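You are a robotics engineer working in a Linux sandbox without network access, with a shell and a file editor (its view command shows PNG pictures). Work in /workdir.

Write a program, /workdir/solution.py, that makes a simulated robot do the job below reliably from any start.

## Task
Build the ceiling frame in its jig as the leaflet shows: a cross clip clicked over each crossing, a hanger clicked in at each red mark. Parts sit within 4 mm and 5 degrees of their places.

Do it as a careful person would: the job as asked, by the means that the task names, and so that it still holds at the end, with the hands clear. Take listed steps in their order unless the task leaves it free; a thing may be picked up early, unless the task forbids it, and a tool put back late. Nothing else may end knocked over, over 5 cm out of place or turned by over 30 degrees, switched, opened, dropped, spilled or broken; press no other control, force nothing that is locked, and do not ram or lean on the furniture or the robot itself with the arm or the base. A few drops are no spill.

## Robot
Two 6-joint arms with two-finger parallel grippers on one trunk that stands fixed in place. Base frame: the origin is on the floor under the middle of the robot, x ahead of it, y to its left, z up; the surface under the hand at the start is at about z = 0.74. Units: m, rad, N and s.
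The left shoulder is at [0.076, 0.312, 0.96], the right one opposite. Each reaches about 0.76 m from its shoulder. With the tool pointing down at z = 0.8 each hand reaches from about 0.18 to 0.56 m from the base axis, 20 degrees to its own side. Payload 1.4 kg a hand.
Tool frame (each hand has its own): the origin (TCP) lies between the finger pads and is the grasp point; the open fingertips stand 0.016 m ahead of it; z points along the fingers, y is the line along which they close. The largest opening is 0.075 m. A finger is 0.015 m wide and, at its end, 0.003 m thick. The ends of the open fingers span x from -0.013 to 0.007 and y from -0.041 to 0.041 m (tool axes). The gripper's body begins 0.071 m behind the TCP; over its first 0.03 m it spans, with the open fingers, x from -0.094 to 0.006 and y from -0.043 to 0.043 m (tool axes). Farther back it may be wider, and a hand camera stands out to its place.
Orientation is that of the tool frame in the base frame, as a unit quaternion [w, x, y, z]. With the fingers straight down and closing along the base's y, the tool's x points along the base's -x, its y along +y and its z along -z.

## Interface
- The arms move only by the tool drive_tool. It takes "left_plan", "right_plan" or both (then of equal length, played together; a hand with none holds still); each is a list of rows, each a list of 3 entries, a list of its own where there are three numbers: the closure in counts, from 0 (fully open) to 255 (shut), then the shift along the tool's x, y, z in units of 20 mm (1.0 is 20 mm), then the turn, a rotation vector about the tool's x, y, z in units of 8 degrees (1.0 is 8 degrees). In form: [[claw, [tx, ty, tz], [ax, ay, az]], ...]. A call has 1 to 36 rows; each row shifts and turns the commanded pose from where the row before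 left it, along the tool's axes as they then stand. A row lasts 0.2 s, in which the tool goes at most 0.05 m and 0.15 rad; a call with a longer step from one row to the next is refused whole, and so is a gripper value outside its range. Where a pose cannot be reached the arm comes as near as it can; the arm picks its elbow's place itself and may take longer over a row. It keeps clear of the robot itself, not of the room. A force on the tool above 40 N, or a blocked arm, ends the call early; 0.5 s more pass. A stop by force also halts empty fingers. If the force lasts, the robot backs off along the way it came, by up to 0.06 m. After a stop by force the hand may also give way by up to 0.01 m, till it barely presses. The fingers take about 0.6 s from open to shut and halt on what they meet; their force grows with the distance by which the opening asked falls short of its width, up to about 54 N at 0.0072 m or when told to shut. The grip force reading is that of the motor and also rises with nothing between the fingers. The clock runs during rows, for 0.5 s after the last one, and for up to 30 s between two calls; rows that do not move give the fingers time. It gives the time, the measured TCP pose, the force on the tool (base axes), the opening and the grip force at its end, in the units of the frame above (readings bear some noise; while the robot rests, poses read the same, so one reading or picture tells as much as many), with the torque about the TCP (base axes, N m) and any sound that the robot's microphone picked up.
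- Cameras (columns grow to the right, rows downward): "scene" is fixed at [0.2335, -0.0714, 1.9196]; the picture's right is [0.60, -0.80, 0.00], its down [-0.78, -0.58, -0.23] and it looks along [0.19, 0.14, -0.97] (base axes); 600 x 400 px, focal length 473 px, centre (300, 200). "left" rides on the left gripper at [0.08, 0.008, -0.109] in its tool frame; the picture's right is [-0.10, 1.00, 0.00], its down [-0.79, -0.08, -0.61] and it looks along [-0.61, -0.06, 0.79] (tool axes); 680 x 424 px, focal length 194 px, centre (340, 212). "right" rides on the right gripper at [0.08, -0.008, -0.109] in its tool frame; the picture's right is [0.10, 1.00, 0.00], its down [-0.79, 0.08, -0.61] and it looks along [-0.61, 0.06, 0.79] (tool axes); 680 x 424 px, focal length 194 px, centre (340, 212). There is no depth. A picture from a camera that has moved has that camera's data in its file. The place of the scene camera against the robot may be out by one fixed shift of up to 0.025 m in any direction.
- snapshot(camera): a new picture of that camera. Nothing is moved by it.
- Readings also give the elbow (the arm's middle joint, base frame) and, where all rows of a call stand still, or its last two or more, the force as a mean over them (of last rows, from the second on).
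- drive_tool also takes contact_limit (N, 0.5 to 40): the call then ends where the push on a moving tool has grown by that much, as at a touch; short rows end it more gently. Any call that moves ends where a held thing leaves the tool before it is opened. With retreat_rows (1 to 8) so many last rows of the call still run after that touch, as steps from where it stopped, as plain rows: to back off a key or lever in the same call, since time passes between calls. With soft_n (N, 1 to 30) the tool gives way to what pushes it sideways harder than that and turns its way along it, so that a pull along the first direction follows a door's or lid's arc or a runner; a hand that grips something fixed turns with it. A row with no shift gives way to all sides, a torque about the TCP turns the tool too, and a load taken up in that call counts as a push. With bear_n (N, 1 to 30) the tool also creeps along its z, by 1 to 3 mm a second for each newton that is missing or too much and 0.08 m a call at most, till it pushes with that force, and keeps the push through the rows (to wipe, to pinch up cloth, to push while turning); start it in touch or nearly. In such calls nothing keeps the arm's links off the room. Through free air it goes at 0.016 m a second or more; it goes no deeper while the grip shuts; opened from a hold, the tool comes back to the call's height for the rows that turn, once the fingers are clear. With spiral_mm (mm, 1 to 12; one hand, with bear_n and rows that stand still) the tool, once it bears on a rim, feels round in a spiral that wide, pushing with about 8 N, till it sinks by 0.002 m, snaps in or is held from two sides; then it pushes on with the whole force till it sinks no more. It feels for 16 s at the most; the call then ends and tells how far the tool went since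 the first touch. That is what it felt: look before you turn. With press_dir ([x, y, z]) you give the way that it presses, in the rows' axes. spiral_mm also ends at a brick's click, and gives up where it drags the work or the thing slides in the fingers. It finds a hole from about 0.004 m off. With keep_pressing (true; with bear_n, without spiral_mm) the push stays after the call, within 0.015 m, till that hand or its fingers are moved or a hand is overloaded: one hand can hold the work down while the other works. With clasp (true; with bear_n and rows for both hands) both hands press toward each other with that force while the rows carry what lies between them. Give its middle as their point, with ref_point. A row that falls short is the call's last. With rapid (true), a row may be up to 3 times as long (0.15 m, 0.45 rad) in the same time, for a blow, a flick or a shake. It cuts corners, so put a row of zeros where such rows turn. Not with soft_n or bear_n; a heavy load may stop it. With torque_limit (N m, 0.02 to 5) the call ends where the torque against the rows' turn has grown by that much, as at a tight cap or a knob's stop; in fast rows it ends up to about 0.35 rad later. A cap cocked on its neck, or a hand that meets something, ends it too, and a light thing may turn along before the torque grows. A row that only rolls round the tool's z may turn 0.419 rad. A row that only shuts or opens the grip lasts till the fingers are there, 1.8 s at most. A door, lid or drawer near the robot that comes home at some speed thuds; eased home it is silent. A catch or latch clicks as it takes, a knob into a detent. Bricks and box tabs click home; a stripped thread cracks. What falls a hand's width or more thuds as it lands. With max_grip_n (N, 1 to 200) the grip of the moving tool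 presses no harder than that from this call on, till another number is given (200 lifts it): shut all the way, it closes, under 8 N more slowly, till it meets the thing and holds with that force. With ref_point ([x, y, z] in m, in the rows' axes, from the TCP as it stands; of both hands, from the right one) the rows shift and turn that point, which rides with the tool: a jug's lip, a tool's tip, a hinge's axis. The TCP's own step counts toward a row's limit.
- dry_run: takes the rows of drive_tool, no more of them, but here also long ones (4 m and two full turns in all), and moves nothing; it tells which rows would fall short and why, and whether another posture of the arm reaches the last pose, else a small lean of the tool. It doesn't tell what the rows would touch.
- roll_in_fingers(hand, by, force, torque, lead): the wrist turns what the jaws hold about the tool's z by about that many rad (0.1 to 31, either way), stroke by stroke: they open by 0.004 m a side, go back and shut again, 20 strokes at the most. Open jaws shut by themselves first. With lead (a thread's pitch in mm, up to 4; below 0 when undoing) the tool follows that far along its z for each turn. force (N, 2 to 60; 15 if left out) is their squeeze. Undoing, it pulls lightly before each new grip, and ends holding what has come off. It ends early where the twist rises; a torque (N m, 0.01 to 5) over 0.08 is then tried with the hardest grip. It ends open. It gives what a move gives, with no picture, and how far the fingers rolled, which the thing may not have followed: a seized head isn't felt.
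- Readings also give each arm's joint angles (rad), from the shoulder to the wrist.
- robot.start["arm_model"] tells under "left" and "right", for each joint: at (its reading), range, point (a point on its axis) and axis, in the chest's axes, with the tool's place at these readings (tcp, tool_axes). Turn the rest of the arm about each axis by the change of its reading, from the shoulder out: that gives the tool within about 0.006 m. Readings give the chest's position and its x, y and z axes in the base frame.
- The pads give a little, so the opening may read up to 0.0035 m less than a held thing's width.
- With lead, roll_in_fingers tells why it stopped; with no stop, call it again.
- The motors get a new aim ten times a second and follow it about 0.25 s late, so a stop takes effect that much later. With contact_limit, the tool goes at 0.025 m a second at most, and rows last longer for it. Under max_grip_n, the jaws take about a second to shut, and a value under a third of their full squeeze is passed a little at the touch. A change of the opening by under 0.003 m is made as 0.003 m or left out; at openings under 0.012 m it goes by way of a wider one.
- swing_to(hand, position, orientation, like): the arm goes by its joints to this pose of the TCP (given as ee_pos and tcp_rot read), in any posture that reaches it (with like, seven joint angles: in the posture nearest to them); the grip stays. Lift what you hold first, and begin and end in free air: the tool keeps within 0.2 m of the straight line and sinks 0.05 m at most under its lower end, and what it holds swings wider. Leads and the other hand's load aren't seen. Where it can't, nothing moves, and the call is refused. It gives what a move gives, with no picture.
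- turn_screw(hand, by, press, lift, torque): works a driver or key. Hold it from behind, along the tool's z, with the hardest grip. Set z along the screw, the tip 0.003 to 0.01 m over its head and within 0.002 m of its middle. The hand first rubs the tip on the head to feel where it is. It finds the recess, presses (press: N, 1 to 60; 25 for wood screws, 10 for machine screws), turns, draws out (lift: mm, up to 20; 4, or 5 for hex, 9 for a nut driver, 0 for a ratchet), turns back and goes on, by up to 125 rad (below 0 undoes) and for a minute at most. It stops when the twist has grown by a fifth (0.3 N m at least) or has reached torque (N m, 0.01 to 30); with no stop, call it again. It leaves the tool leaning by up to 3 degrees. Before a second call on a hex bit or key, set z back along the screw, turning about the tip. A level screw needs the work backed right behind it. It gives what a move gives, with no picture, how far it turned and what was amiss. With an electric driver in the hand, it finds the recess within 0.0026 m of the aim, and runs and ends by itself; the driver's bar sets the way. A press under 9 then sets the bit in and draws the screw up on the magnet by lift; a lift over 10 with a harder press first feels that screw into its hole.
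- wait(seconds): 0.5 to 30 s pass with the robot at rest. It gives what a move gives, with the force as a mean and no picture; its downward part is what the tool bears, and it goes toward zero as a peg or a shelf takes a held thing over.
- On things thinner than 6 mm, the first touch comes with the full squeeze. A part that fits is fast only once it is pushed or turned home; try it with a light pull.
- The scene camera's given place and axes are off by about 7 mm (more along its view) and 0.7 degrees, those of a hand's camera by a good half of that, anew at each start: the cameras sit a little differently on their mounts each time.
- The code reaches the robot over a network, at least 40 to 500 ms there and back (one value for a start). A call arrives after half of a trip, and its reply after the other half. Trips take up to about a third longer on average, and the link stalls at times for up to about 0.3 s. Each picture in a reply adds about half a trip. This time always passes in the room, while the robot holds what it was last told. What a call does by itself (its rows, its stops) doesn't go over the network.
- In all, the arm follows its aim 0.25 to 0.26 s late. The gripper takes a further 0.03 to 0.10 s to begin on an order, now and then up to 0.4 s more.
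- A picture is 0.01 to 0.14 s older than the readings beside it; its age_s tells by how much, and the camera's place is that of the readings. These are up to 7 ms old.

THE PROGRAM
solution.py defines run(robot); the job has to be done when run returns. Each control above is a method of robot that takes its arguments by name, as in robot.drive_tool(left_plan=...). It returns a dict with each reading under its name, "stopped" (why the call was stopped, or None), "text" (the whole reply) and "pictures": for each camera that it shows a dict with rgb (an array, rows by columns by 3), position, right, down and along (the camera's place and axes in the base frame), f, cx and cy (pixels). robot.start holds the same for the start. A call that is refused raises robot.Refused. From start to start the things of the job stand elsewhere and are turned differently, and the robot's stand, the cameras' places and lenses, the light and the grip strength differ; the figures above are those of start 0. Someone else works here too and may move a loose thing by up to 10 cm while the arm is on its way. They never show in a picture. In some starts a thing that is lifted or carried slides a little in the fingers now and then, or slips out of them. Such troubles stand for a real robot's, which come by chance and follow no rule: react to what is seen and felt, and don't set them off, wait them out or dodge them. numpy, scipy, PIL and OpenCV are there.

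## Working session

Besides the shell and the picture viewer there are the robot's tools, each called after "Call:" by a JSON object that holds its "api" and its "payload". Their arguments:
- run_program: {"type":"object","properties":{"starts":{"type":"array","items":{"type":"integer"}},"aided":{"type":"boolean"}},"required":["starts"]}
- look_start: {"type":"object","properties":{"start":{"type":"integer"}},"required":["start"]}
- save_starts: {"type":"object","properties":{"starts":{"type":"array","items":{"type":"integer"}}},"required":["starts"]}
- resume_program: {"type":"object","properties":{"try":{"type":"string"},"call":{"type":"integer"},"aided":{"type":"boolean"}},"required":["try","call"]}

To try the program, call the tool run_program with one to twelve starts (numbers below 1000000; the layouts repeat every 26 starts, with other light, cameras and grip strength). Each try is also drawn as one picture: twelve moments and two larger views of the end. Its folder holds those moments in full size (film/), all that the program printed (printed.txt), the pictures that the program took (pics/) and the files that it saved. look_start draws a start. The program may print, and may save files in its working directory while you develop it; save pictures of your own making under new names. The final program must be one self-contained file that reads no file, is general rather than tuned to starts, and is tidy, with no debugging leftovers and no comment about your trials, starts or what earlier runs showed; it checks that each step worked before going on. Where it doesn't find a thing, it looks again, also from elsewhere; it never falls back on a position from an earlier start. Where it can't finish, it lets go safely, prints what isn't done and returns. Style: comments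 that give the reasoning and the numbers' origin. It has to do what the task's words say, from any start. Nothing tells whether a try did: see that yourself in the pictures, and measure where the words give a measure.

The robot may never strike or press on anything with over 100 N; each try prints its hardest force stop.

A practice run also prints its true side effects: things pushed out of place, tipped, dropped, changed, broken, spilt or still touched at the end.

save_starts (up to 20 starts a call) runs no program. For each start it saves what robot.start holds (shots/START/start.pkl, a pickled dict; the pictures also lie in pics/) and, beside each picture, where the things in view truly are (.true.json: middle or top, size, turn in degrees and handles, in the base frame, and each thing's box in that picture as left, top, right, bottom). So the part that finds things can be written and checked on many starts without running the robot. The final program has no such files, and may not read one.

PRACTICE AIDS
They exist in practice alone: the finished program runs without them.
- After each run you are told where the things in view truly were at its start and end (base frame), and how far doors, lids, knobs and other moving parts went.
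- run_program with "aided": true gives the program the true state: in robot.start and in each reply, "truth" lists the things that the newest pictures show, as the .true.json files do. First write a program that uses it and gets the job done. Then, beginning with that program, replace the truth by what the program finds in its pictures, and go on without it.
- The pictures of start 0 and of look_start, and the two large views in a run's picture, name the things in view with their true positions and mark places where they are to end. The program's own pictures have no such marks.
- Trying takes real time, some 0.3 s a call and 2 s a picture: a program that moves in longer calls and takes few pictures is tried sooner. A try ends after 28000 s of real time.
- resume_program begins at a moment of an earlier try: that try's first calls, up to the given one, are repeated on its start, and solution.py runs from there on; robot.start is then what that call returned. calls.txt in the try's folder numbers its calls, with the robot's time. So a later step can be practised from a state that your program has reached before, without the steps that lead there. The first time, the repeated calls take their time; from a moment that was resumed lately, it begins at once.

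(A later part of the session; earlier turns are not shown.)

```bash
cd /workdir && ls && wc -l src/*.py dev/*.py && cat build.py && cat src/a_geometry.py src/b_models.py
```

```text
build.py
dev
pics
runs
shots
solution.py
src
start0
v
    96 src/a_geometry.py
   138 src/b_models.py
   199 src/c_vision.py
   231 src/d_arm.py
    79 src/e_room.py
   179 src/f_plan.py
   199 src/g_job.py
    34 dev/armcal.py
    61 dev/ba2.py
    36 dev/ba3.py
    28 dev/finger.py
    77 dev/hooks.py
    37 dev/jigba.py
    55 dev/jigfit.py
    22 dev/layouts.py
    50 dev/modelba.py
    51 dev/partba.py
    18 dev/reach.py
    17 dev/rect.py
    15 dev/show.py
  1121 dev/sol.py
    21 dev/t_arm.py
    17 dev/t_beam.py
    13 dev/t_finger.py
    17 dev/t_fric.py
    15 dev/t_fric2.py
    13 dev/t_jig.py
    26 dev/t_leaf.py
    23 dev/t_plan.py
    24 dev/t_stiff.py
    13 dev/t_truth.py
     9 dev/t_z.py
    34 dev/util.py
    34 dev/view.py
    81 dev/vis.py
    24 dev/x1.py
    25 dev/x2.py
    13 dev/x3.py
    38 dev/x4.py
    30 dev/x5.py
    41 dev/x6.py
    17 dev/xcommon.py
    95 dev/xlib.py
  3366 total
import sys,glob,re
mode=sys.argv[1] if len(sys.argv)>1 else 'lib'
src=''.join(open(f).read() for f in sorted(glob.glob('/workdir/src/*.py')))
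open('/workdir/dev/sol.py','w').write(src)
if mode=='final':
    out=[l for l in src.split('\n') if '#DEV' not in l]
    open('/workdir/solution.py','w').write('\n'.join(out))
elif mode!='lib':
    open('/workdir/solution.py','w').write(src+'\n'+open('/workdir/dev/hooks.py').read()+'\n'+(open(mode).read() if mode!='dev' else ''))
import math

import cv2
import numpy as np
from scipy.spatial import ConvexHull
from scipy.spatial.transform import Rotation

MM = 1e-3
DEG = math.pi / 180
TABLE = 0.74                      # height of the table top
UP = np.array([0.0, 0.0, 1.0])
RNG = np.random.default_rng(0)


# ---------------------------------------------------------------------------------------------
# Poses: 4 x 4 matrices. Every helper also takes stacks of them.
# ---------------------------------------------------------------------------------------------

def rot(vec):
    return Rotation.from_rotvec(vec).as_matrix()


def rotvec(R):
    return Rotation.from_matrix(R).as_rotvec()


def about(axis, angle):
    """Rotation by angle about the x (0), y (1) or z (2) axis."""
    angle = np.asarray(angle, float)
    i, j = (axis + 1) % 3, (axis + 2) % 3
    R = np.zeros(angle.shape + (3, 3))
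    R[..., axis, axis] = 1
    R[..., i, i] = R[..., j, j] = np.cos(angle)
    R[..., j, i] = np.sin(angle)
    R[..., i, j] = -np.sin(angle)
    return R


def pose(p=(0, 0, 0), R=np.eye(3)):
    p = np.asarray(p, float)
    T = np.zeros(np.broadcast_shapes(p.shape[:-1], R.shape[:-2]) + (4, 4))
    T[..., :3, :3], T[..., :3, 3], T[..., 3, 3] = R, p, 1
    return T


def inv(T):
    Rt = np.swapaxes(T[..., :3, :3], -1, -2)
    return pose(-(Rt @ T[..., :3, 3:])[..., 0], Rt)


def carry(T, P):
    """Points P (n x 3), given in the frame T, in the frame that T is given in."""
    return P @ np.swapaxes(T[..., :3, :3], -1, -2) + T[..., None, :3, 3]


def nudge(T, d):
    """T shifted by d[:3] and turned by d[3:] about its own origin, both in world axes."""
    d = np.asarray(d, float)
    return pose(T[..., :3, 3] + d[..., :3], rot(d[..., 3:]) @ T[..., :3, :3])


def gap(A, B):
    """The nudge that takes B to A."""
    turn = rotvec(A[..., :3, :3] @ np.swapaxes(B[..., :3, :3], -1, -2))
    return np.concatenate([A[..., :3, 3] - B[..., :3, 3], turn], -1)


def raised(T, height):
    return pose(height * UP) @ T


def norm(v):
    return np.linalg.norm(v, axis=-1)


def skew(v):
    return np.cross(np.eye(3), v)


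def spread(shift_mm, turn_deg, axes=np.eye(3)):
    """Covariance of a pose's error (a nudge), from standard deviations along the given axes."""
    L = np.zeros((6, 6))
    L[:3, :3], L[3:, 3:] = axes * np.multiply(shift_mm, MM), axes * np.multiply(turn_deg, DEG)
    return L @ L.T


def levered(covariance, lever):
    """The same error, as it shows at a point that lies lever away."""
    A = np.eye(6)
    A[:3, 3:] = -skew(lever)
    return A @ covariance @ A.T


def tool_axes(yaw, pitch=0.0):
    """Fingers down, leaning by pitch (degrees) towards the compass direction yaw."""
    return about(2, np.multiply(yaw, DEG)) @ about(1, math.pi - np.multiply(pitch, DEG))


# ---------------------------------------------------------------------------------------------
# Shapes of the things, in mm, as measured in close hand-camera pictures.
# ---------------------------------------------------------------------------------------------

def mirrored(items):
    """Boxes or segments (two corners each), completed by their mirror images in x and y."""
    out = {}
    for a, b in items:
        for m in ((1, 1, 1), (-1, 1, 1), (1, -1, 1), (-1, -1, 1)):
            ends = np.array([a, b], float) * m
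            out.setdefault(tuple(np.sort(ends, 0).ravel()), ends * MM)
    return np.array(list(out.values()))


def box_edges(lo, hi):
    edges = []
    for a in range(3):
        for i in (lo, hi):
            for j in (lo, hi):
                ends = np.array([lo, hi], float)
                ends[:, (a + 1) % 3], ends[:, (a + 2) % 3] = i[(a + 1) % 3], j[(a + 2) % 3]
                edges.append(ends)
    return edges


def sample(segments, step):
    """Points along segments, and the direction of the segment at each."""
    points, directions = [], []
    for a, b in segments:
        n = max(1, round(norm(b - a) / step))
        points.append(a + np.outer((np.arange(n) + 0.5) / n, b - a))
        directions.append(np.tile((b - a) / norm(b - a), (n, 1)))
    return np.concatenate(points), np.concatenate(directions)


class Shape:
    """A body made of boxes, symmetric in x and y, with the edges that pictures show of it."""

    def __init__(self, name, boxes, step, segments=None):
        self.name = name
        self.boxes = np.sort(mirrored(boxes), 1)
        self.lo, self.hi = self.boxes[:, 0].min(0), self.boxes[:, 1].max(0)
        self.middle = (self.lo + self.hi) / 2
        if segments is None:
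            P, D = sample([e for box in self.boxes for e in box_edges(*box)], step * MM)
            # At a real edge one or three of the four quarters around it are solid.
            u, v = np.roll(D, 1, 1) * 0.2 * MM, np.roll(D, 2, 1) * 0.2 * MM
            solid = sum(self.distance(P + i * u + j * v) == 0 for i in (-1, 1) for j in (-1, 1))
            self.points, self.directions = P[solid % 2 == 1], D[solid % 2 == 1]
        else:
            self.points, self.directions = sample(mirrored(segments), step * MM)

    def distance(self, P):
        """Distance of points from the body, 0 inside it."""
        P = P[..., None, :]
        out = np.maximum(np.maximum(self.boxes[:, 0] - P, P - self.boxes[:, 1]), 0)
        return np.sqrt((out * out).sum(-1).min(-1))

    def hides(self, eye, P):
        """Whether the body is in the line of sight from eye to each point."""
        ray = P - eye
        ray[np.abs(ray) < 1e-9] = 1e-9
        a = (self.boxes[:, 0] + 0.05 * MM - eye) / ray[:, None]
        b = (self.boxes[:, 1] - 0.05 * MM - eye) / ray[:, None]
        enter, leave = np.minimum(a, b).max(2), np.maximum(a, b).min(2)
        return ((enter < leave) & (leave > 0) & (enter < 1 - 0.3 * MM / norm(ray)[:, None])).any(1)


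def channel(name, half, marks=()):
    """C profile, 47 x 18, along x, open side up. The origin is under the middle of its floor."""
    boxes = [((-half, -23.5, 0), (half, 23.5, 1)), ((-half, 22.5, 0), (half, 23.5, 18)),
             ((-half, 18.3, 17), (half, 23.5, 18))]
    edges = [((-half, y, z), (half, y, z)) for y, z in ((23.5, 18), (18.3, 18), (23.5, 0), (8, 1.3))]
    edges += [((half, -23.5, 1), (half, 23.5, 1)), ((half, 23.5, 0), (half, 23.5, 18)),
              ((half, 18.3, 18), (half, 23.5, 18))]
    for x in marks:               # the ends of the red marks on the lips, and the tabs on the floor
        for side in (-1, 1):
            edges += [((x + side * 15.3, 18.3, 18), (x + side * 15.3, 23.5, 18)),
                      ((x + side * 22.5, -5, 6), (x + side * 22.5, 5, 6)),
                      ((x + side * 16.5, -5, 1), (x + side * 16.5, 5, 1))]
    return Shape(name, boxes, 3, edges)


PLATE = 11.6                      # top of the jig's plate
PITCH, GAUGE, MARK = 125, 60, 62.5  # short slots at y = 0, +-125; long at x = +-60; red marks at +-62.5
RAIL_BOXES = [
    ((121.1, -164.5, PLATE), (136.7, 164.5, 21.3)),
    ((GAUGE - 36.9, 170.9, PLATE), (GAUGE + 36.9, 186.4, 39.7)),
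    *[((100.4, y + s * 25.2, PLATE), (121.1, y + s * 37.6, 21.3)) for y in (0, PITCH) for s in (-1, 1)],
    *[((GAUGE + s * 24.5, 155.9, PLATE), (GAUGE + s * 36.9, 170.9, 39.7)) for s in (-1, 1)]]
JIG = Shape("jig", [((-139.8, -189.2, 0), (139.8, 189.2, PLATE)), *RAIL_BOXES], 5)
RAILS = Shape("the jig without the middle of its plate",
              [((125, -189.2, 0), (139.8, 189.2, PLATE)), ((-139.8, 175, 0), (139.8, 189.2, PLATE)), *RAIL_BOXES], 50)
SHORT = channel("short channel", 120)
LONG = channel("long channel", 170, [MARK])
CLIP = Shape("clip", [((-26, -18, 28.8), (26, 18, 30)), ((24.8, -18, 0), (26, 18, 30))], 2, [
    ((-26, 18, 30), (26, 18, 30)), ((26, -18, 30), (26, 18, 30)), ((26, 18, 0), (26, 18, 30)),
    ((26, -18, 0), (26, 18, 0)), ((24.8, 18, 0), (24.8, 18, 28.8)), ((24.8, -18, 0), (24.8, 18, 0)),
    ((-15.8, 3.2, 30.3), (15.8, 3.2, 30.3)), ((15.8, -3.2, 30.3), (15.8, 3.2, 30.3))])
HANGER = Shape("hanger", [((-16, -18, 0), (16, 18, 21.2)), ((-7, -6, 21.2), (7, 6, 105))], 2.5)
# The leaflet's board, with z out of its face and x up along it. It leans back by 30 degrees.
LEAFLET = Shape("leaflet", [((-150, -210, -60), (150, 210, 0))], 6,
                [((-150, 210, 0), (150, 210, 0)), ((150, -210, 0), (150, 210, 0))])
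LEAFLET_ON_FOOT = pose(R=about(1, -60 * DEG)) @ pose((0.15, 0, 0))
# The beam that carries the arms, and their two posts.
TRUNK = Shape("trunk", [((-75, -520, 770), (75, 520, 855)), ((-45, 255, 855), (45, 345, 1000))], 100)
TRUNK_POSE = pose((0.06, 0, 0))

# A finger, in the tool frame; y counts outward from its pad. Its front face lies at x = 6.5.
FINGER_OUTER = np.array([(6.5, -0.1, 15), (6.5, 2.7, 6), (6.5, 4.3, -4), (6.5, 6.7, -16),
                         (6.5, 14.4, -34), (6.5, 21, -50)])
FINGER_BACK = np.array([(-2, 0, 15), (-13, 0, 6), (-24, 0, -10), (-37, 0, -30)])
FINGER_END = np.array([(6.5, 0.5, 10.8), (6.5, 2.5, 10.8)])
# The same as two convex pieces, a millimetre too large, for what a finger hides.
FINGER_PLANES = [ConvexHull(np.array(corners) * MM).equations for corners in (
    [(7.5, 0, 13), (7.5, 3.5, 13), (-3, 0, 17), (-3, 3, 17), (-15, 0, 6), (-30, 0, -16),
     (7.5, 0, -16), (7.5, 8, -16)],
    [(7.5, 0, -16), (7.5, 8, -16), (-30, 0, -16), (7.5, 0, -65), (7.5, 28, -65), (-70, 0, -65)])]
# Where the gripper's body covers a hand camera's picture (pixels).
BODY_OUTLINE = np.array([(180, 284), (500, 284), (500, 312), (462, 347), (462, 424), (222, 424),
                         (222, 347), (180, 312)])


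def on_fingers(points_mm, opening):
    """Points given for one finger, placed on both."""
    P = np.asarray(points_mm) * MM + (0, opening / 2, 0)
    return np.concatenate([P, P * (1, -1, 1)])


class Fingers:
    """The outline of both fingers as the hand's camera sees it."""
    name = "fingers"

    def __init__(self, opening):
        pairs = [*zip(FINGER_OUTER, FINGER_OUTER[1:]), *zip(FINGER_BACK, FINGER_BACK[1:]), *[FINGER_END] * 3]
        self.points, self.directions = sample(on_fingers(pairs, opening), 2 * MM)
```

```bash
cd /workdir && cat src/c_vision.py
```

```text
# ---------------------------------------------------------------------------------------------
# Vision: a known shape is laid over the edges in a picture.
# ---------------------------------------------------------------------------------------------

class Picture:
    """A hand camera's picture, with the best known pose of the camera and the tool."""
    BINS = 12                     # edge directions that are told apart

    def __init__(self, shot, tool, mount, opening):
        self.rgb, self.f = shot["rgb"], shot["f"]
        self.centre = np.array([shot["cx"], shot["cy"]]) - 0.5
        self.size = np.array(self.rgb.shape[1::-1])
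        self.tool, self.mount, self.opening = tool, mount, opening
        # Logarithms make an edge equally strong in light and in shade.
        g = np.log(self.rgb.astype(np.float32) + 20)
        self.lab = cv2.GaussianBlur(np.dstack([
            g.mean(2), 2 * (g[..., 0] - g[..., 2]), 2 * g[..., 1] - g[..., 0] - g[..., 2]]), (0, 0), 0.7)
        self.body = cv2.fillPoly(np.zeros(self.rgb.shape[:2], np.uint8), [BODY_OUTLINE], 1) > 0
        self.edge_distance = self.measure_edges()

    @property
    def camera(self):
        return self.tool @ self.mount

    def measure_edges(self):
        """For each direction, every pixel's distance (in quarters) from the nearest edge that runs that way."""
        gx, gy = (cv2.Sobel(self.lab, cv2.CV_32F, i, 1 - i, scale=1 / 8) for i in (1, 0))
        xx, yy, xy = (gx * gx).sum(2), (gy * gy).sum(2), (gx * gy).sum(2)
        angle = 0.5 * np.arctan2(2 * xy, xx - yy)
        strength = np.sqrt((xx + yy + np.hypot(xx - yy, 2 * xy)) / 2)
        # Most pixels lie on plain surfaces, so a low percentile tells the camera's grain.
        self.faint = max(0.025, 3 * float(np.percentile(strength, 30)))
        dx, dy = ((1000 * strength * f(angle)).astype(np.int16) for f in (np.cos, np.sin))
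        edge = cv2.Canny(dx, dy, 1000 * self.faint, 1500 * self.faint, L2gradient=True) > 0
        maps = []
        for k in range(self.BINS):
            fits = edge & (np.abs(np.sin(angle - k * math.pi / self.BINS)) < math.sin(15 * DEG))
            distance = cv2.distanceTransform((~fits).astype(np.uint8), cv2.DIST_L2, 3)
            maps.append(np.minimum(4 * distance, 255).astype(np.uint8))
        return np.array(maps)

    def project(self, P):
        """Pixels of world points, and whether they are in the frame and beside the gripper's body."""
        Q = carry(inv(self.camera), P)
        uv = self.centre + self.f * Q[..., :2] / np.maximum(Q[..., 2:], 1e-3)
        inside = (Q[..., 2] > 0.02) & (uv > 4).all(-1) & (uv < self.size - 5).all(-1)
        u, v = np.moveaxis(np.clip(np.rint(uv), 0, self.size - 1).astype(int), -1, 0)
        return uv, inside & ~self.body[v, u]

    def behind_fingers(self, P):
        eye, P = self.mount[:3, 3], carry(inv(self.tool), P)
        hidden = np.zeros(len(P), bool)
        for side in (1, -1):
            flip, pad = np.array([1, side, 1]), np.array([0, self.opening / 2, 0])
            start, ray = eye * flip - pad, (P - eye) * flip
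            for planes in FINGER_PLANES:
                rate = ray @ planes[:, :3].T + 1e-12
                t = -(planes[:, :3] @ start + planes[:, 3]) / rate
                enter = np.where(rate < 0, t, 0).max(1)
                hidden |= enter < np.minimum(np.where(rate > 0, t, 1).min(1), 1)
        return hidden

    def shows(self, P, bodies):
        """Which world points are in view; bodies are (shape, pose) pairs that may hide them."""
        seen = self.project(P)[1]
        seen[seen] = ~self.behind_fingers(P[seen])
        for shape, T in bodies:
            back = inv(T)
            seen[seen] = ~shape.hides((back @ self.camera)[:3, 3], carry(back, P[seen]))
        return seen

    def rate(self, P, D, poses, tolerance):
        """Quick match (0 to 1) of edge points P with directions D, for a whole stack of poses."""
        out, worth = [], (1 / (1 + (np.arange(256) / (4 * tolerance)) ** 2) ** 2).astype(np.float32)
        for chunk in np.array_split((inv(self.camera) @ poses).astype(np.float32), 1 + len(poses) // 2000):
            x, y, z = np.moveaxis(chunk[:, :3, :3] @ P.T.astype(np.float32) + chunk[:, :3, 3:], 1, 0)
            a, b, c = np.moveaxis(chunk[:, :3, :3] @ D.T.astype(np.float32), 1, 0)
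            z = np.maximum(z, 1e-3)
            u, v = (np.rint(self.f * w / z + o).astype(np.int32) for w, o in zip((x, y), self.centre))
            k = np.rint(np.arctan2(x * c - a * z, b * z - y * c) * (self.BINS / math.pi)).astype(np.int32)
            inside = (u >= 0) & (v >= 0) & (u < self.size[0]) & (v < self.size[1])
            d = self.edge_distance[k % self.BINS, v * inside, u * inside]
            out.append(np.where(inside, worth[d], 0.2).mean(1))
        return np.concatenate(out)

    def offsets(self, P, D, window):
        """For world edge points: how many pixels beside each the picture has an edge, how far that
        can be trusted, how well it matches, and how the offset changes as the point moves."""
        R = self.camera[:3, :3]
        Q, D = carry(inv(self.camera), P), D @ R
        ray = Q[:, :2] / Q[:, 2:]
        along = D[:, :2] - ray * D[:, 2:]
        along /= norm(along)[:, None] + 1e-12
        normal = along[:, ::-1] * (-1, 1)
        slope = np.c_[normal, -(normal * ray).sum(1)] * (self.f / Q[:, 2:]) @ R.T
        reach = max(3, round(2.5 * window))
        steps = np.arange(-reach - 1, reach + 1.1, 0.5)
        line = (self.centre + self.f * ray)[:, None] + steps[:, None] * normal[:, None]
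        colour = sum(cv2.remap(self.lab, (line + o * along[:, None]).astype(np.float32), None,
                               cv2.INTER_LINEAR, borderMode=cv2.BORDER_REPLICATE) for o in (-1.2, 0, 1.2))
        g = norm(colour[:, 2:] - colour[:, :-2]) / 3
        before, here, after = g[:, :-2], g[:, 1:-1], g[:, 2:]
        peak = (here >= before) & (here > after)
        place = steps[2:-2] + peak * 0.25 * (before - after) / np.minimum(before - 2 * here + after, -1e-9)
        weight = peak * here ** 2 / (here ** 2 + 0.04 ** 2) * np.exp(-0.5 * (place / window) ** 2)
        total = weight.sum(1)
        return (weight * place).sum(1) / (total + 1e-9), total / (total + 0.15), weight.max(1), slope


class Match:
    """A fitted pose. score: share of the visible edges that are there; seen: share of all edges
    that are visible; odd: distance from the expected pose in standard deviations."""

    def __init__(self, T, score=0.0, seen=0.0, odd=0.0, covariance=None):
        self.pose, self.score, self.seen, self.odd, self.covariance = T, score, seen, odd, covariance


def visible_edges(pic, shape, T, others):
    if isinstance(shape, Fingers):
        return shape.points, shape.directions
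    seen = pic.shows(carry(T, shape.points), [(shape, T), *others])
    return shape.points[seen], shape.directions[seen]


def refine(pic, shape, T, expected, doubt, others, windows=(2.5, 1.5, 1.0)):
    """Gauss-Newton fit of a pose to the edges near it; doubt is the spread() about expected."""
    prior = np.linalg.inv(doubt)
    for window in windows:
        P, D = visible_edges(pic, shape, T, others)
        if len(P) < 20:
            return Match(T)
        for _ in range(3):
            arm = P @ T[:3, :3].T
            offset, trust, quality, slope = pic.offsets(arm + T[:3, 3], D @ T[:3, :3].T, window)
            J = np.c_[slope, np.cross(arm, slope)]
            H = J.T @ (J * trust[:, None]) + prior
            T = nudge(T, np.linalg.solve(H, J.T @ (trust * offset) + prior @ gap(expected, T)))
    off = gap(T, expected)
    return Match(T, quality.mean(), len(P) / len(shape.points), math.sqrt(off @ prior @ off), np.linalg.inv(H))


def locate(pic, shape, expected, doubt, others=(), tries=1500, keep=4):
    """Finds a shape near its expected pose. Thin parts have many parallel edges, and a fit locks
    on the wrong one as readily as on the right one, so it starts from the best of many guesses."""
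    P, D = visible_edges(pic, shape, expected, others)
    if len(P) < 20:
        return Match(expected)
    some = RNG.permutation(len(P))[:150]
    scale = np.linalg.cholesky(doubt).T
    guesses = RNG.normal(size=(tries, 6)) * 1.3
    for tolerance, scatter in ((5, 0.4), (3, 0.15), (2, 0)):
        rating = pic.rate(P[some], D[some], nudge(expected, guesses @ scale), tolerance)
        guesses = guesses[np.argsort(0.002 * norm(guesses) ** 2 - rating)]
        if scatter:
            guesses = np.repeat(guesses[:tries // 25], 15, 0)
            guesses += RNG.normal(size=guesses.shape) * scatter
    starts, outlines = [expected], [pic.project(carry(expected, P[some]))[0]]
    for T in nudge(expected, guesses[:200] @ scale):
        outline = pic.project(carry(T, P[some]))[0]
        if len(starts) <= keep and norm(np.array(outlines) - outline).mean(1).min() > 2:
            starts.append(T)
            outlines.append(outline)
    matches = [refine(pic, shape, T, expected, doubt, others) for T in starts]
    return max(matches, key=lambda m: m.score - 0.002 * m.odd ** 2)


def distinct(poses, rating, count, apart, turned):
    """The best-rated poses that differ from each other by a distance or by an angle."""
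    chosen = []
    for T in poses[np.argsort(-rating)[:60 * count]]:
        if all(norm(T[:3, 3] - S[:3, 3]) > apart or np.trace(T[:3, :3].T @ S[:3, :3]) < 1 + 2 * math.cos(turned)
               for S in chosen):
            chosen.append(T)
            if len(chosen) == count:
                break
    return chosen


def grid(xs, ys, yaws, z=TABLE):
    x, y, yaw = (a.ravel() for a in np.meshgrid(xs, ys, yaws))
    return pose(np.c_[x, y, np.full_like(x, z)], about(2, yaw))


def find_jig(pic):
    """The jig, seen by an arm whose readings may still be out by 10 mm and 6 degrees."""
    places = grid(np.arange(0.26, 0.58, 0.008), np.arange(-0.2, 0.28, 0.008), np.arange(-18, 19, 3) * DEG)
    tops = np.nonzero(JIG.points[:, 2] > 20 * MM)[0]
    some = RNG.permutation(tops)[:120]
    rating = pic.rate(JIG.points[some], JIG.directions[some], places, 5)
    matches = []
    for T in distinct(places, rating, 8, 0.02, 5 * DEG):
        # The error of tilt turns the jig about the point of the table that the camera looks at.
        for _ in range(2):
            match = locate(pic, JIG, T, spread(6, 2), keep=2)
            T = match.pose
        matches.append(match)
    return max(matches, key=lambda m: m.score * min(1, m.seen / 0.3))
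```

```bash
cd /workdir && cat src/d_arm.py src/e_room.py
```

```text
# ---------------------------------------------------------------------------------------------
# An arm. Lengths and limits are those of robot.start["arm_model"]. The joints are counted as
# azimuth, shoulder, elbow, wrist pitch, wrist yaw (0 when straight) and roll.
# ---------------------------------------------------------------------------------------------

UPPER, FORE, FORE_OFFSET, WRIST = 0.264, 0.245, 0.06, 0.0739
TCP_FROM_WRIST = np.array([0.044, 0, 0.1664])
LOWEST = np.array([-2.2, -1.0, 0.3, -1.536, -1.536, -2.06])   # below 0.3 the elbow is straight
HIGHEST = np.array([2.2, 2.06, 3.05, 1.536, 1.536, 2.06])
# Room kept to the limits: for the readings' error, and at the elbow for control near full reach.
RESERVE = np.array([0, 0.1, 0.3, 0.12, 0.12, 0.12])
# Each joint is a spring towards its aim (N m / rad, from the force read while pressing on a top).
STIFFNESS = np.array([80, 80, 80, 10, 10, 10])
# Friction holds a joint 3 to 10 mrad behind its aim. A run-up, always from the same side and from
# above, makes that lag the same each time: the hand then lands within about 0.6 mm.
RUN_UP = np.outer([1, 1, 0.66, 0.33, 0], [-14, -30, -25, 25, -16, -16]) * 1e-3


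def chain(q):
    """Tool pose, and a point and the axis of each joint, from the foot of the shoulder."""
    q = np.moveaxis(np.asarray(q, float), -1, 0)
    base = about(2, q[0])
    upper, fore, link = (base @ about(1, a) for a in np.cumsum(q[1:4], 0))
    shoulder = base[..., 0] * 0.02
    elbow = shoulder + upper[..., 2] * UPPER
    bend = elbow + fore[..., 2] * FORE - fore[..., 0] * FORE_OFFSET
    wrist = bend + link[..., 2] * WRIST
    R = link @ about(0, q[4]) @ about(2, q[5])
    points = np.stack([0 * shoulder, shoulder, elbow, bend, wrist, wrist], -2)
    axes = np.stack([base[..., 2], *[base[..., 1]] * 3, link[..., 0], R[..., 2]], -2)
    return pose(wrist + R @ TCP_FROM_WRIST, R), points, axes


def unchain(T):
    """Joint angles (elbow up) for tool poses. Out of reach, the elbow comes out straight."""
    R = T[..., :3, :3]
    wrist = T[..., :3, 3] - R @ TCP_FROM_WRIST
    azimuth = np.arctan2(wrist[..., 1], wrist[..., 0])
    A = about(2, -azimuth) @ R
    lean = np.arctan2(A[..., 0, 2], A[..., 2, 2]) % (2 * math.pi)
    yaw = -np.arcsin(np.clip(A[..., 1, 2], -1, 1))
    roll = np.arctan2(A[..., 1, 0], A[..., 1, 1])
    r = norm(wrist[..., :2]) - 0.02 - WRIST * np.sin(lean)
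    z = wrist[..., 2] - WRIST * np.cos(lean)
    fore = math.hypot(FORE, FORE_OFFSET)
    fold = np.arccos(np.clip((r * r + z * z - UPPER ** 2 - fore ** 2) / (2 * UPPER * fore), -1, 1))
    shoulder = np.arctan2(r, z) - np.arctan2(fore * np.sin(fold), UPPER + fore * np.cos(fold))
    elbow = fold + math.atan2(FORE_OFFSET, FORE)
    return np.stack([azimuth, shoulder, elbow, lean - shoulder - elbow, yaw, roll], -1)


def within_limits(q, reserve=1.0):
    return ((q > LOWEST + reserve * RESERVE) & (q < HIGHEST - reserve * RESERVE)).all(-1)


class Arm:
    """Moves one hand and knows where it truly is.

    The readings are out by some degrees. Every sight of the jig tells the true pose of the hand,
    and a model of the errors is fitted to these: a shift of the arm's foot, an offset and a sag
    at each joint, and an offset of the tool."""
    PRIOR = np.r_[np.array([15, 15, 2]) * MM, np.full(6, 2.5 * DEG), np.array([0.01, 3, 3, 5, 5, 5]) * DEG,
                  np.full(3, 1 * MM), np.full(3, 0.3 * DEG)]
    FLOOR = spread(0.8, 0.2)      # what the model does not explain

    def __init__(self, link, hand):
        self.link, self.hand = link, hand
        self.side = 1 if hand == "left" else -1
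        self.foot = np.array([0.06, 0.3 * self.side, 0.96])
        # The camera's place on the hand as the task gives it, until the fingers tell it better.
        axes = np.array([[-0.0974 * self.side, -0.7873, -0.6089], [0.9952, -0.077 * self.side, -0.0597 * self.side],
                         [0, -0.6118, 0.791]])
        self.mount = pose((0.08, 0.008 * self.side, -0.1095), rot(rotvec(axes)))
        self.errors, self.errors_doubt = np.zeros(len(self.PRIOR)), np.diag(self.PRIOR ** 2)
        self.sightings = []
        self.claw = 0
        self.aim = self.read_joints   # the readings that the joints are expected to come to

    # -- readings --

    def reading(self, name):
        return self.link.state[f"{self.hand}_{name}"]

    @property
    def opening(self):
        return self.reading("opening")

    @property
    def read_joints(self):
        w, x, y, z = self.reading("tcp_rot")
        return unchain(pose(self.reading("ee_pos") - self.foot, Rotation.from_quat([x, y, z, w]).as_matrix()))

    @property
    def joints(self):
        return self.read_joints + self.bend(self.read_joints, self.errors)

    @property
    def tool(self):
        return self.forward(self.joints)

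    # -- the model --

    @staticmethod
    def bend(q, errors):
        """True minus read joint angles. The sag goes with the lever that the hand's weight has."""
        T, points, axes = chain(q)
        weight = T[..., None, :3, 3] + (T[..., :3, :3] @ (-0.03, 0, -0.11))[..., None, :]
        return errors[3:9] + errors[9:15] * (np.cross(weight - points, -UP) * axes).sum(-1)

    def forward(self, q, errors=None):
        errors = self.errors if errors is None else errors
        return pose(self.foot + errors[:3]) @ chain(q)[0] @ nudge(np.eye(4), errors[15:])

    def backward(self, T):
        return unchain(pose(-self.foot - self.errors[:3]) @ T @ inv(nudge(np.eye(4), self.errors[15:])))

    def predict(self, read):
        """True tool poses for joint readings, and how they change with the model's numbers."""
        T, *moved = (self.forward(read + self.bend(read, e), e)
                     for e in [self.errors, *(self.errors + 1e-5 * np.eye(len(self.errors)))])
        return T, np.stack([gap(M, T) for M in moved], -1) / 1e-5

    def doubt(self, point):
        """How uncertain the present view of a thing at this point is."""
        T, J = self.predict(self.read_joints)
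        return levered(J @ self.errors_doubt @ J.T + self.FLOOR, point - T[:3, 3])

    def learn(self, true_tool, covariance):
        """Takes in a sighting of the present pose; it replaces an earlier one from much the same."""
        here = self.read_joints
        self.sightings = [s for s in self.sightings if np.abs(s[0] - here).max() > 0.12]
        self.sightings.append((here, true_tool, np.linalg.inv(np.linalg.cholesky(covariance + self.FLOOR))))
        read, seen, whiten = map(np.array, zip(*self.sightings))
        for turn in range(4):
            T, J = self.predict(read)
            miss, J = (whiten @ gap(seen, T)[..., None])[..., 0], whiten @ J
            trust = 1 / np.sqrt(1 + (norm(miss) / 6) ** 2) if turn else np.ones(len(miss))
            miss, J = (miss * trust[:, None]).ravel(), np.concatenate(J * trust[:, None, None])
            self.errors_doubt = np.linalg.inv(J.T @ J + np.diag(self.PRIOR ** -2))
            self.errors = self.errors + self.errors_doubt @ (J.T @ miss - self.errors / self.PRIOR ** 2)

    # -- moving --

    def send(self, rows, **options):
        """Plays rows (4 x 4 steps in the tool frame); gives the reason if they were cut short."""
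        rows = [[self.claw, (S[:3, 3] / 0.02).tolist(), (rotvec(S[:3, :3]) / (8 * DEG)).tolist()] for S in rows]
        for k in range(0, len(rows), 36):
            stopped = self.link.drive({f"{self.hand}_plan": rows[k:k + 36], **options})
            if stopped:
                return stopped
        return None

    def play(self, aims, **options):
        """Aims the joints at these readings, one in each row."""
        T = chain(np.array([self.aim, *aims]))[0]
        stopped = self.send(inv(T[:-1]) @ T[1:], **options)
        self.aim = self.read_joints if stopped else aims[-1]
        return stopped

    def as_read(self, q):
        return q - self.bend(q - self.bend(q, self.errors), self.errors)

    def paced(self, aims, stride):
        """Rows along a finely spaced path of aims, within the limits of a row."""
        aims = np.array([self.aim, *aims])
        T = chain(aims)[0]
        steps = gap(T[1:], T[:-1])
        effort = np.maximum(norm(steps[:, :3]) / stride, norm(steps[:, 3:]) / 0.14)
        clock = np.r_[0, np.cumsum(np.maximum(effort, np.abs(np.diff(aims, axis=0)).max(1) / 0.2) + 1e-9)]
        marks = np.linspace(0, clock[-1], math.ceil(clock[-1]) + 1)
        if len(marks) > 3:        # half-length rows at both ends soften the start and the stop
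            marks = np.sort(np.r_[marks, marks[1] / 2, marks[-1] - marks[1] / 2])
        return np.stack([np.interp(marks[1:], clock, joint) for joint in aims.T], -1)

    def follow(self, path, stride=0.04, run_up=False):
        """Goes along a finely spaced path of true joint angles. What the hand is still off after
        a run-up comes from its weight, and is made up for from there on."""
        aims = self.paced(self.as_read(path), stride)
        stopped = self.play(np.r_[aims, aims[-1] + RUN_UP] if run_up else aims)
        if run_up:
            self.aim = self.read_joints
        return stopped

    def line(self, goal, stride=0.02, run_up=False):
        """Goes straight to a true tool pose."""
        start = self.forward(self.aim + self.bend(self.aim, self.errors))
        return self.follow(self.backward(nudge(start, np.outer(np.linspace(0, 1, 9)[1:], gap(goal, start)))),
                           stride, run_up)

    def settle(self, goal, tolerance=1 * MM, tries=2):
        """Height counts half: it is the least repeatable, and the least important."""
        for _ in range(tries):
            self.line(goal, run_up=True)
            miss = gap(goal, self.tool)
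            if norm(miss[:3] * (1, 1, 0.5)) < tolerance and norm(miss[3:]) * 0.12 < tolerance:
                break

    def bearing(self, tools, spot, force):
        """Aims that make the hand, held at these poses, push with a force at a spot (tool frame).

        Aiming the hand beyond what it touches would tilt it and drag it outward by a centimetre.
        Instead each joint's spring is wound up by just the torque that this force puts on it."""
        read = self.as_read(self.backward(tools))
        T, points, axes = chain(read)
        torque = (np.cross(carry(T, spot[None]) - points, np.asarray(force)[..., None, :]) * axes).sum(-1)
        return read + torque / STIFFNESS

    def set_opening(self, width, **options):
        self.claw = int(np.clip(round(255 * (1 - width / 0.075)), 0, 255))
        self.send([np.eye(4)], **options)

    def look(self):
        return Picture(self.link.snapshot(self.hand), self.tool, self.mount, self.opening)


class Link:
    """The robot's calls, with the latest readings and the sounds heard."""

    def __init__(self, robot):
        self.robot, self.state = robot, robot.start
        self.clicks = 0

    def drive(self, arguments):
        self.state = self.robot.drive_tool(**arguments)
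        self.clicks += "click" in self.state["text"]
        return self.state["stopped"]

    def snapshot(self, camera):
        return self.robot.snapshot(camera=camera)["pictures"][camera]


# ---------------------------------------------------------------------------------------------
# Keeping clear: the hand is a cloud of balls, everything else is boxes.
# ---------------------------------------------------------------------------------------------

def finger_balls():
    """(x, y, z, radius) in mm, row by row up the finger; higher balls include a margin."""
    balls = []
    for z, back, front, radius in ((14.3, -2, 1, 1.5), (11, -6, 5, 1.5), (7, -10.5, 5, 1.5), (2, -14, 5, 1.8),
                                   (-4, -18, 4.5, 2.3), (-10, -22, 4, 3), (-17, -25, 3, 4),
                                   (-26, -30, 2, 6), (-38, -40, 0, 9), (-55, -65, -3, 14)):
        count = 1 + math.ceil((front - back) / max(6, 1.8 * radius))
        balls += [(x, radius, z, radius) for x in np.linspace(back, front, count)]
    return np.array(balls)


FINGER_BALLS = finger_balls()
BODY_BALLS = np.array([*[(x, y, -90, 23) for x in (-12, -44, -76) for y in (-38, 0, 38)],
                       (-44, 0, -125, 40), (-44, 0, -166, 42),                    # motors
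                       (83, 0, -112, 31), (45, 0, -125, 24), (10, 0, -130, 24)]) * MM  # camera, bracket


def room(P, radii, bodies, table=True):
    """For each row of balls, the least distance from the bodies and the table (up to 40 mm)."""
    free = np.minimum(P[..., 2] - TABLE - radii if table else np.full(P.shape[:-1], 1.0), 0.04)
    radii = np.broadcast_to(radii, free.shape)
    for shape, T in bodies:
        Q = carry(inv(T), P)
        near = np.maximum(shape.lo - Q, Q - shape.hi).max(-1) < radii + 0.04
        if near.any():
            free[near] = np.minimum(free[near], shape.distance(Q[near]) - radii[near])
    return free.min(-1)


def hand_room(arm, q, opening, bodies):
    """Clearance of hand, wrist and forearm at joint angles q (n x 6); opening may differ by row."""
    T, joints = arm.forward(q), chain(q)[1] + arm.foot
    fingers = on_fingers(FINGER_BALLS[:, :3], 0)
    fingers = fingers + np.multiply.outer(np.ones(len(q)) * opening / 2, np.sign(fingers) * (0, 1, 0))
    links = np.stack([joints[:, 3] + s * (joints[:, 2] - joints[:, 3]) for s in (0, 0.2, 0.4)], 1)
    P = np.concatenate([carry(T, fingers), carry(T, BODY_BALLS[:, :3]), links], 1)
    return room(P, np.r_[np.tile(FINGER_BALLS[:, 3], 2) * MM, BODY_BALLS[:, 3], [0.045] * 3], bodies)


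def find_route(arm, goal, bodies, load=None):
    """A path of joint angles to the goal angles that keeps 20 mm clear, except near its ends.

    load holds the points of a carried part, in the tool frame. The lowest route is preferred,
    so that a part that slips has not far to fall."""
    def clearance(q):
        free = hand_room(arm, q, arm.opening, bodies)
        return free if load is None else np.minimum(free, room(carry(arm.forward(q), load), 0, bodies))

    def lifted(q, height):
        T = arm.forward(q)
        above = arm.backward(raised(T, height))
        if within_limits(above, 0.5):
            return above
        return q - np.eye(6)[1] * height / max(0.3, norm(T[:2, 3] - arm.foot[:2]))

    start = arm.joints
    ends = clearance(np.array([start, goal])) - 2 * MM
    heights = sorted(((a, b) for a in (0, 0.03, 0.06, 0.1, 0.15) for b in (0, 0.03, 0.06, 0.1, 0.15)), key=sum)
    options = [[lifted(start, a), lifted(goal, b)] for a, b in heights]
    for k in range(150):
        via = lifted((start + goal) / 2, 0.12) + RNG.normal(size=6) * (0.1 + k / 300)
        options.append([lifted(start, RNG.uniform(0, 0.15)), via, lifted(goal, RNG.uniform(0, 0.15))])
    for vias in options:
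        corners = np.array([start, *vias, goal])
        path = np.concatenate([np.linspace(a, b, 1 + math.ceil(np.abs(b - a).max() / 0.03))[1:]
                               for a, b in zip(corners, corners[1:])] + [[goal]])
        path = np.concatenate([[start], path])
        way = np.r_[0, np.cumsum(norm(np.diff(arm.forward(path)[:, :3, 3], axis=0)))]
        need = np.minimum(0.02, np.minimum(ends[0] + 0.15 * way, ends[1] + 0.15 * (way[-1] - way)))
        if within_limits(corners[1:-1], -0.5).all() and all(
                (clearance(path[::k]) >= need[::k]).all() for k in (5, 1)):
            return path
    return None
```

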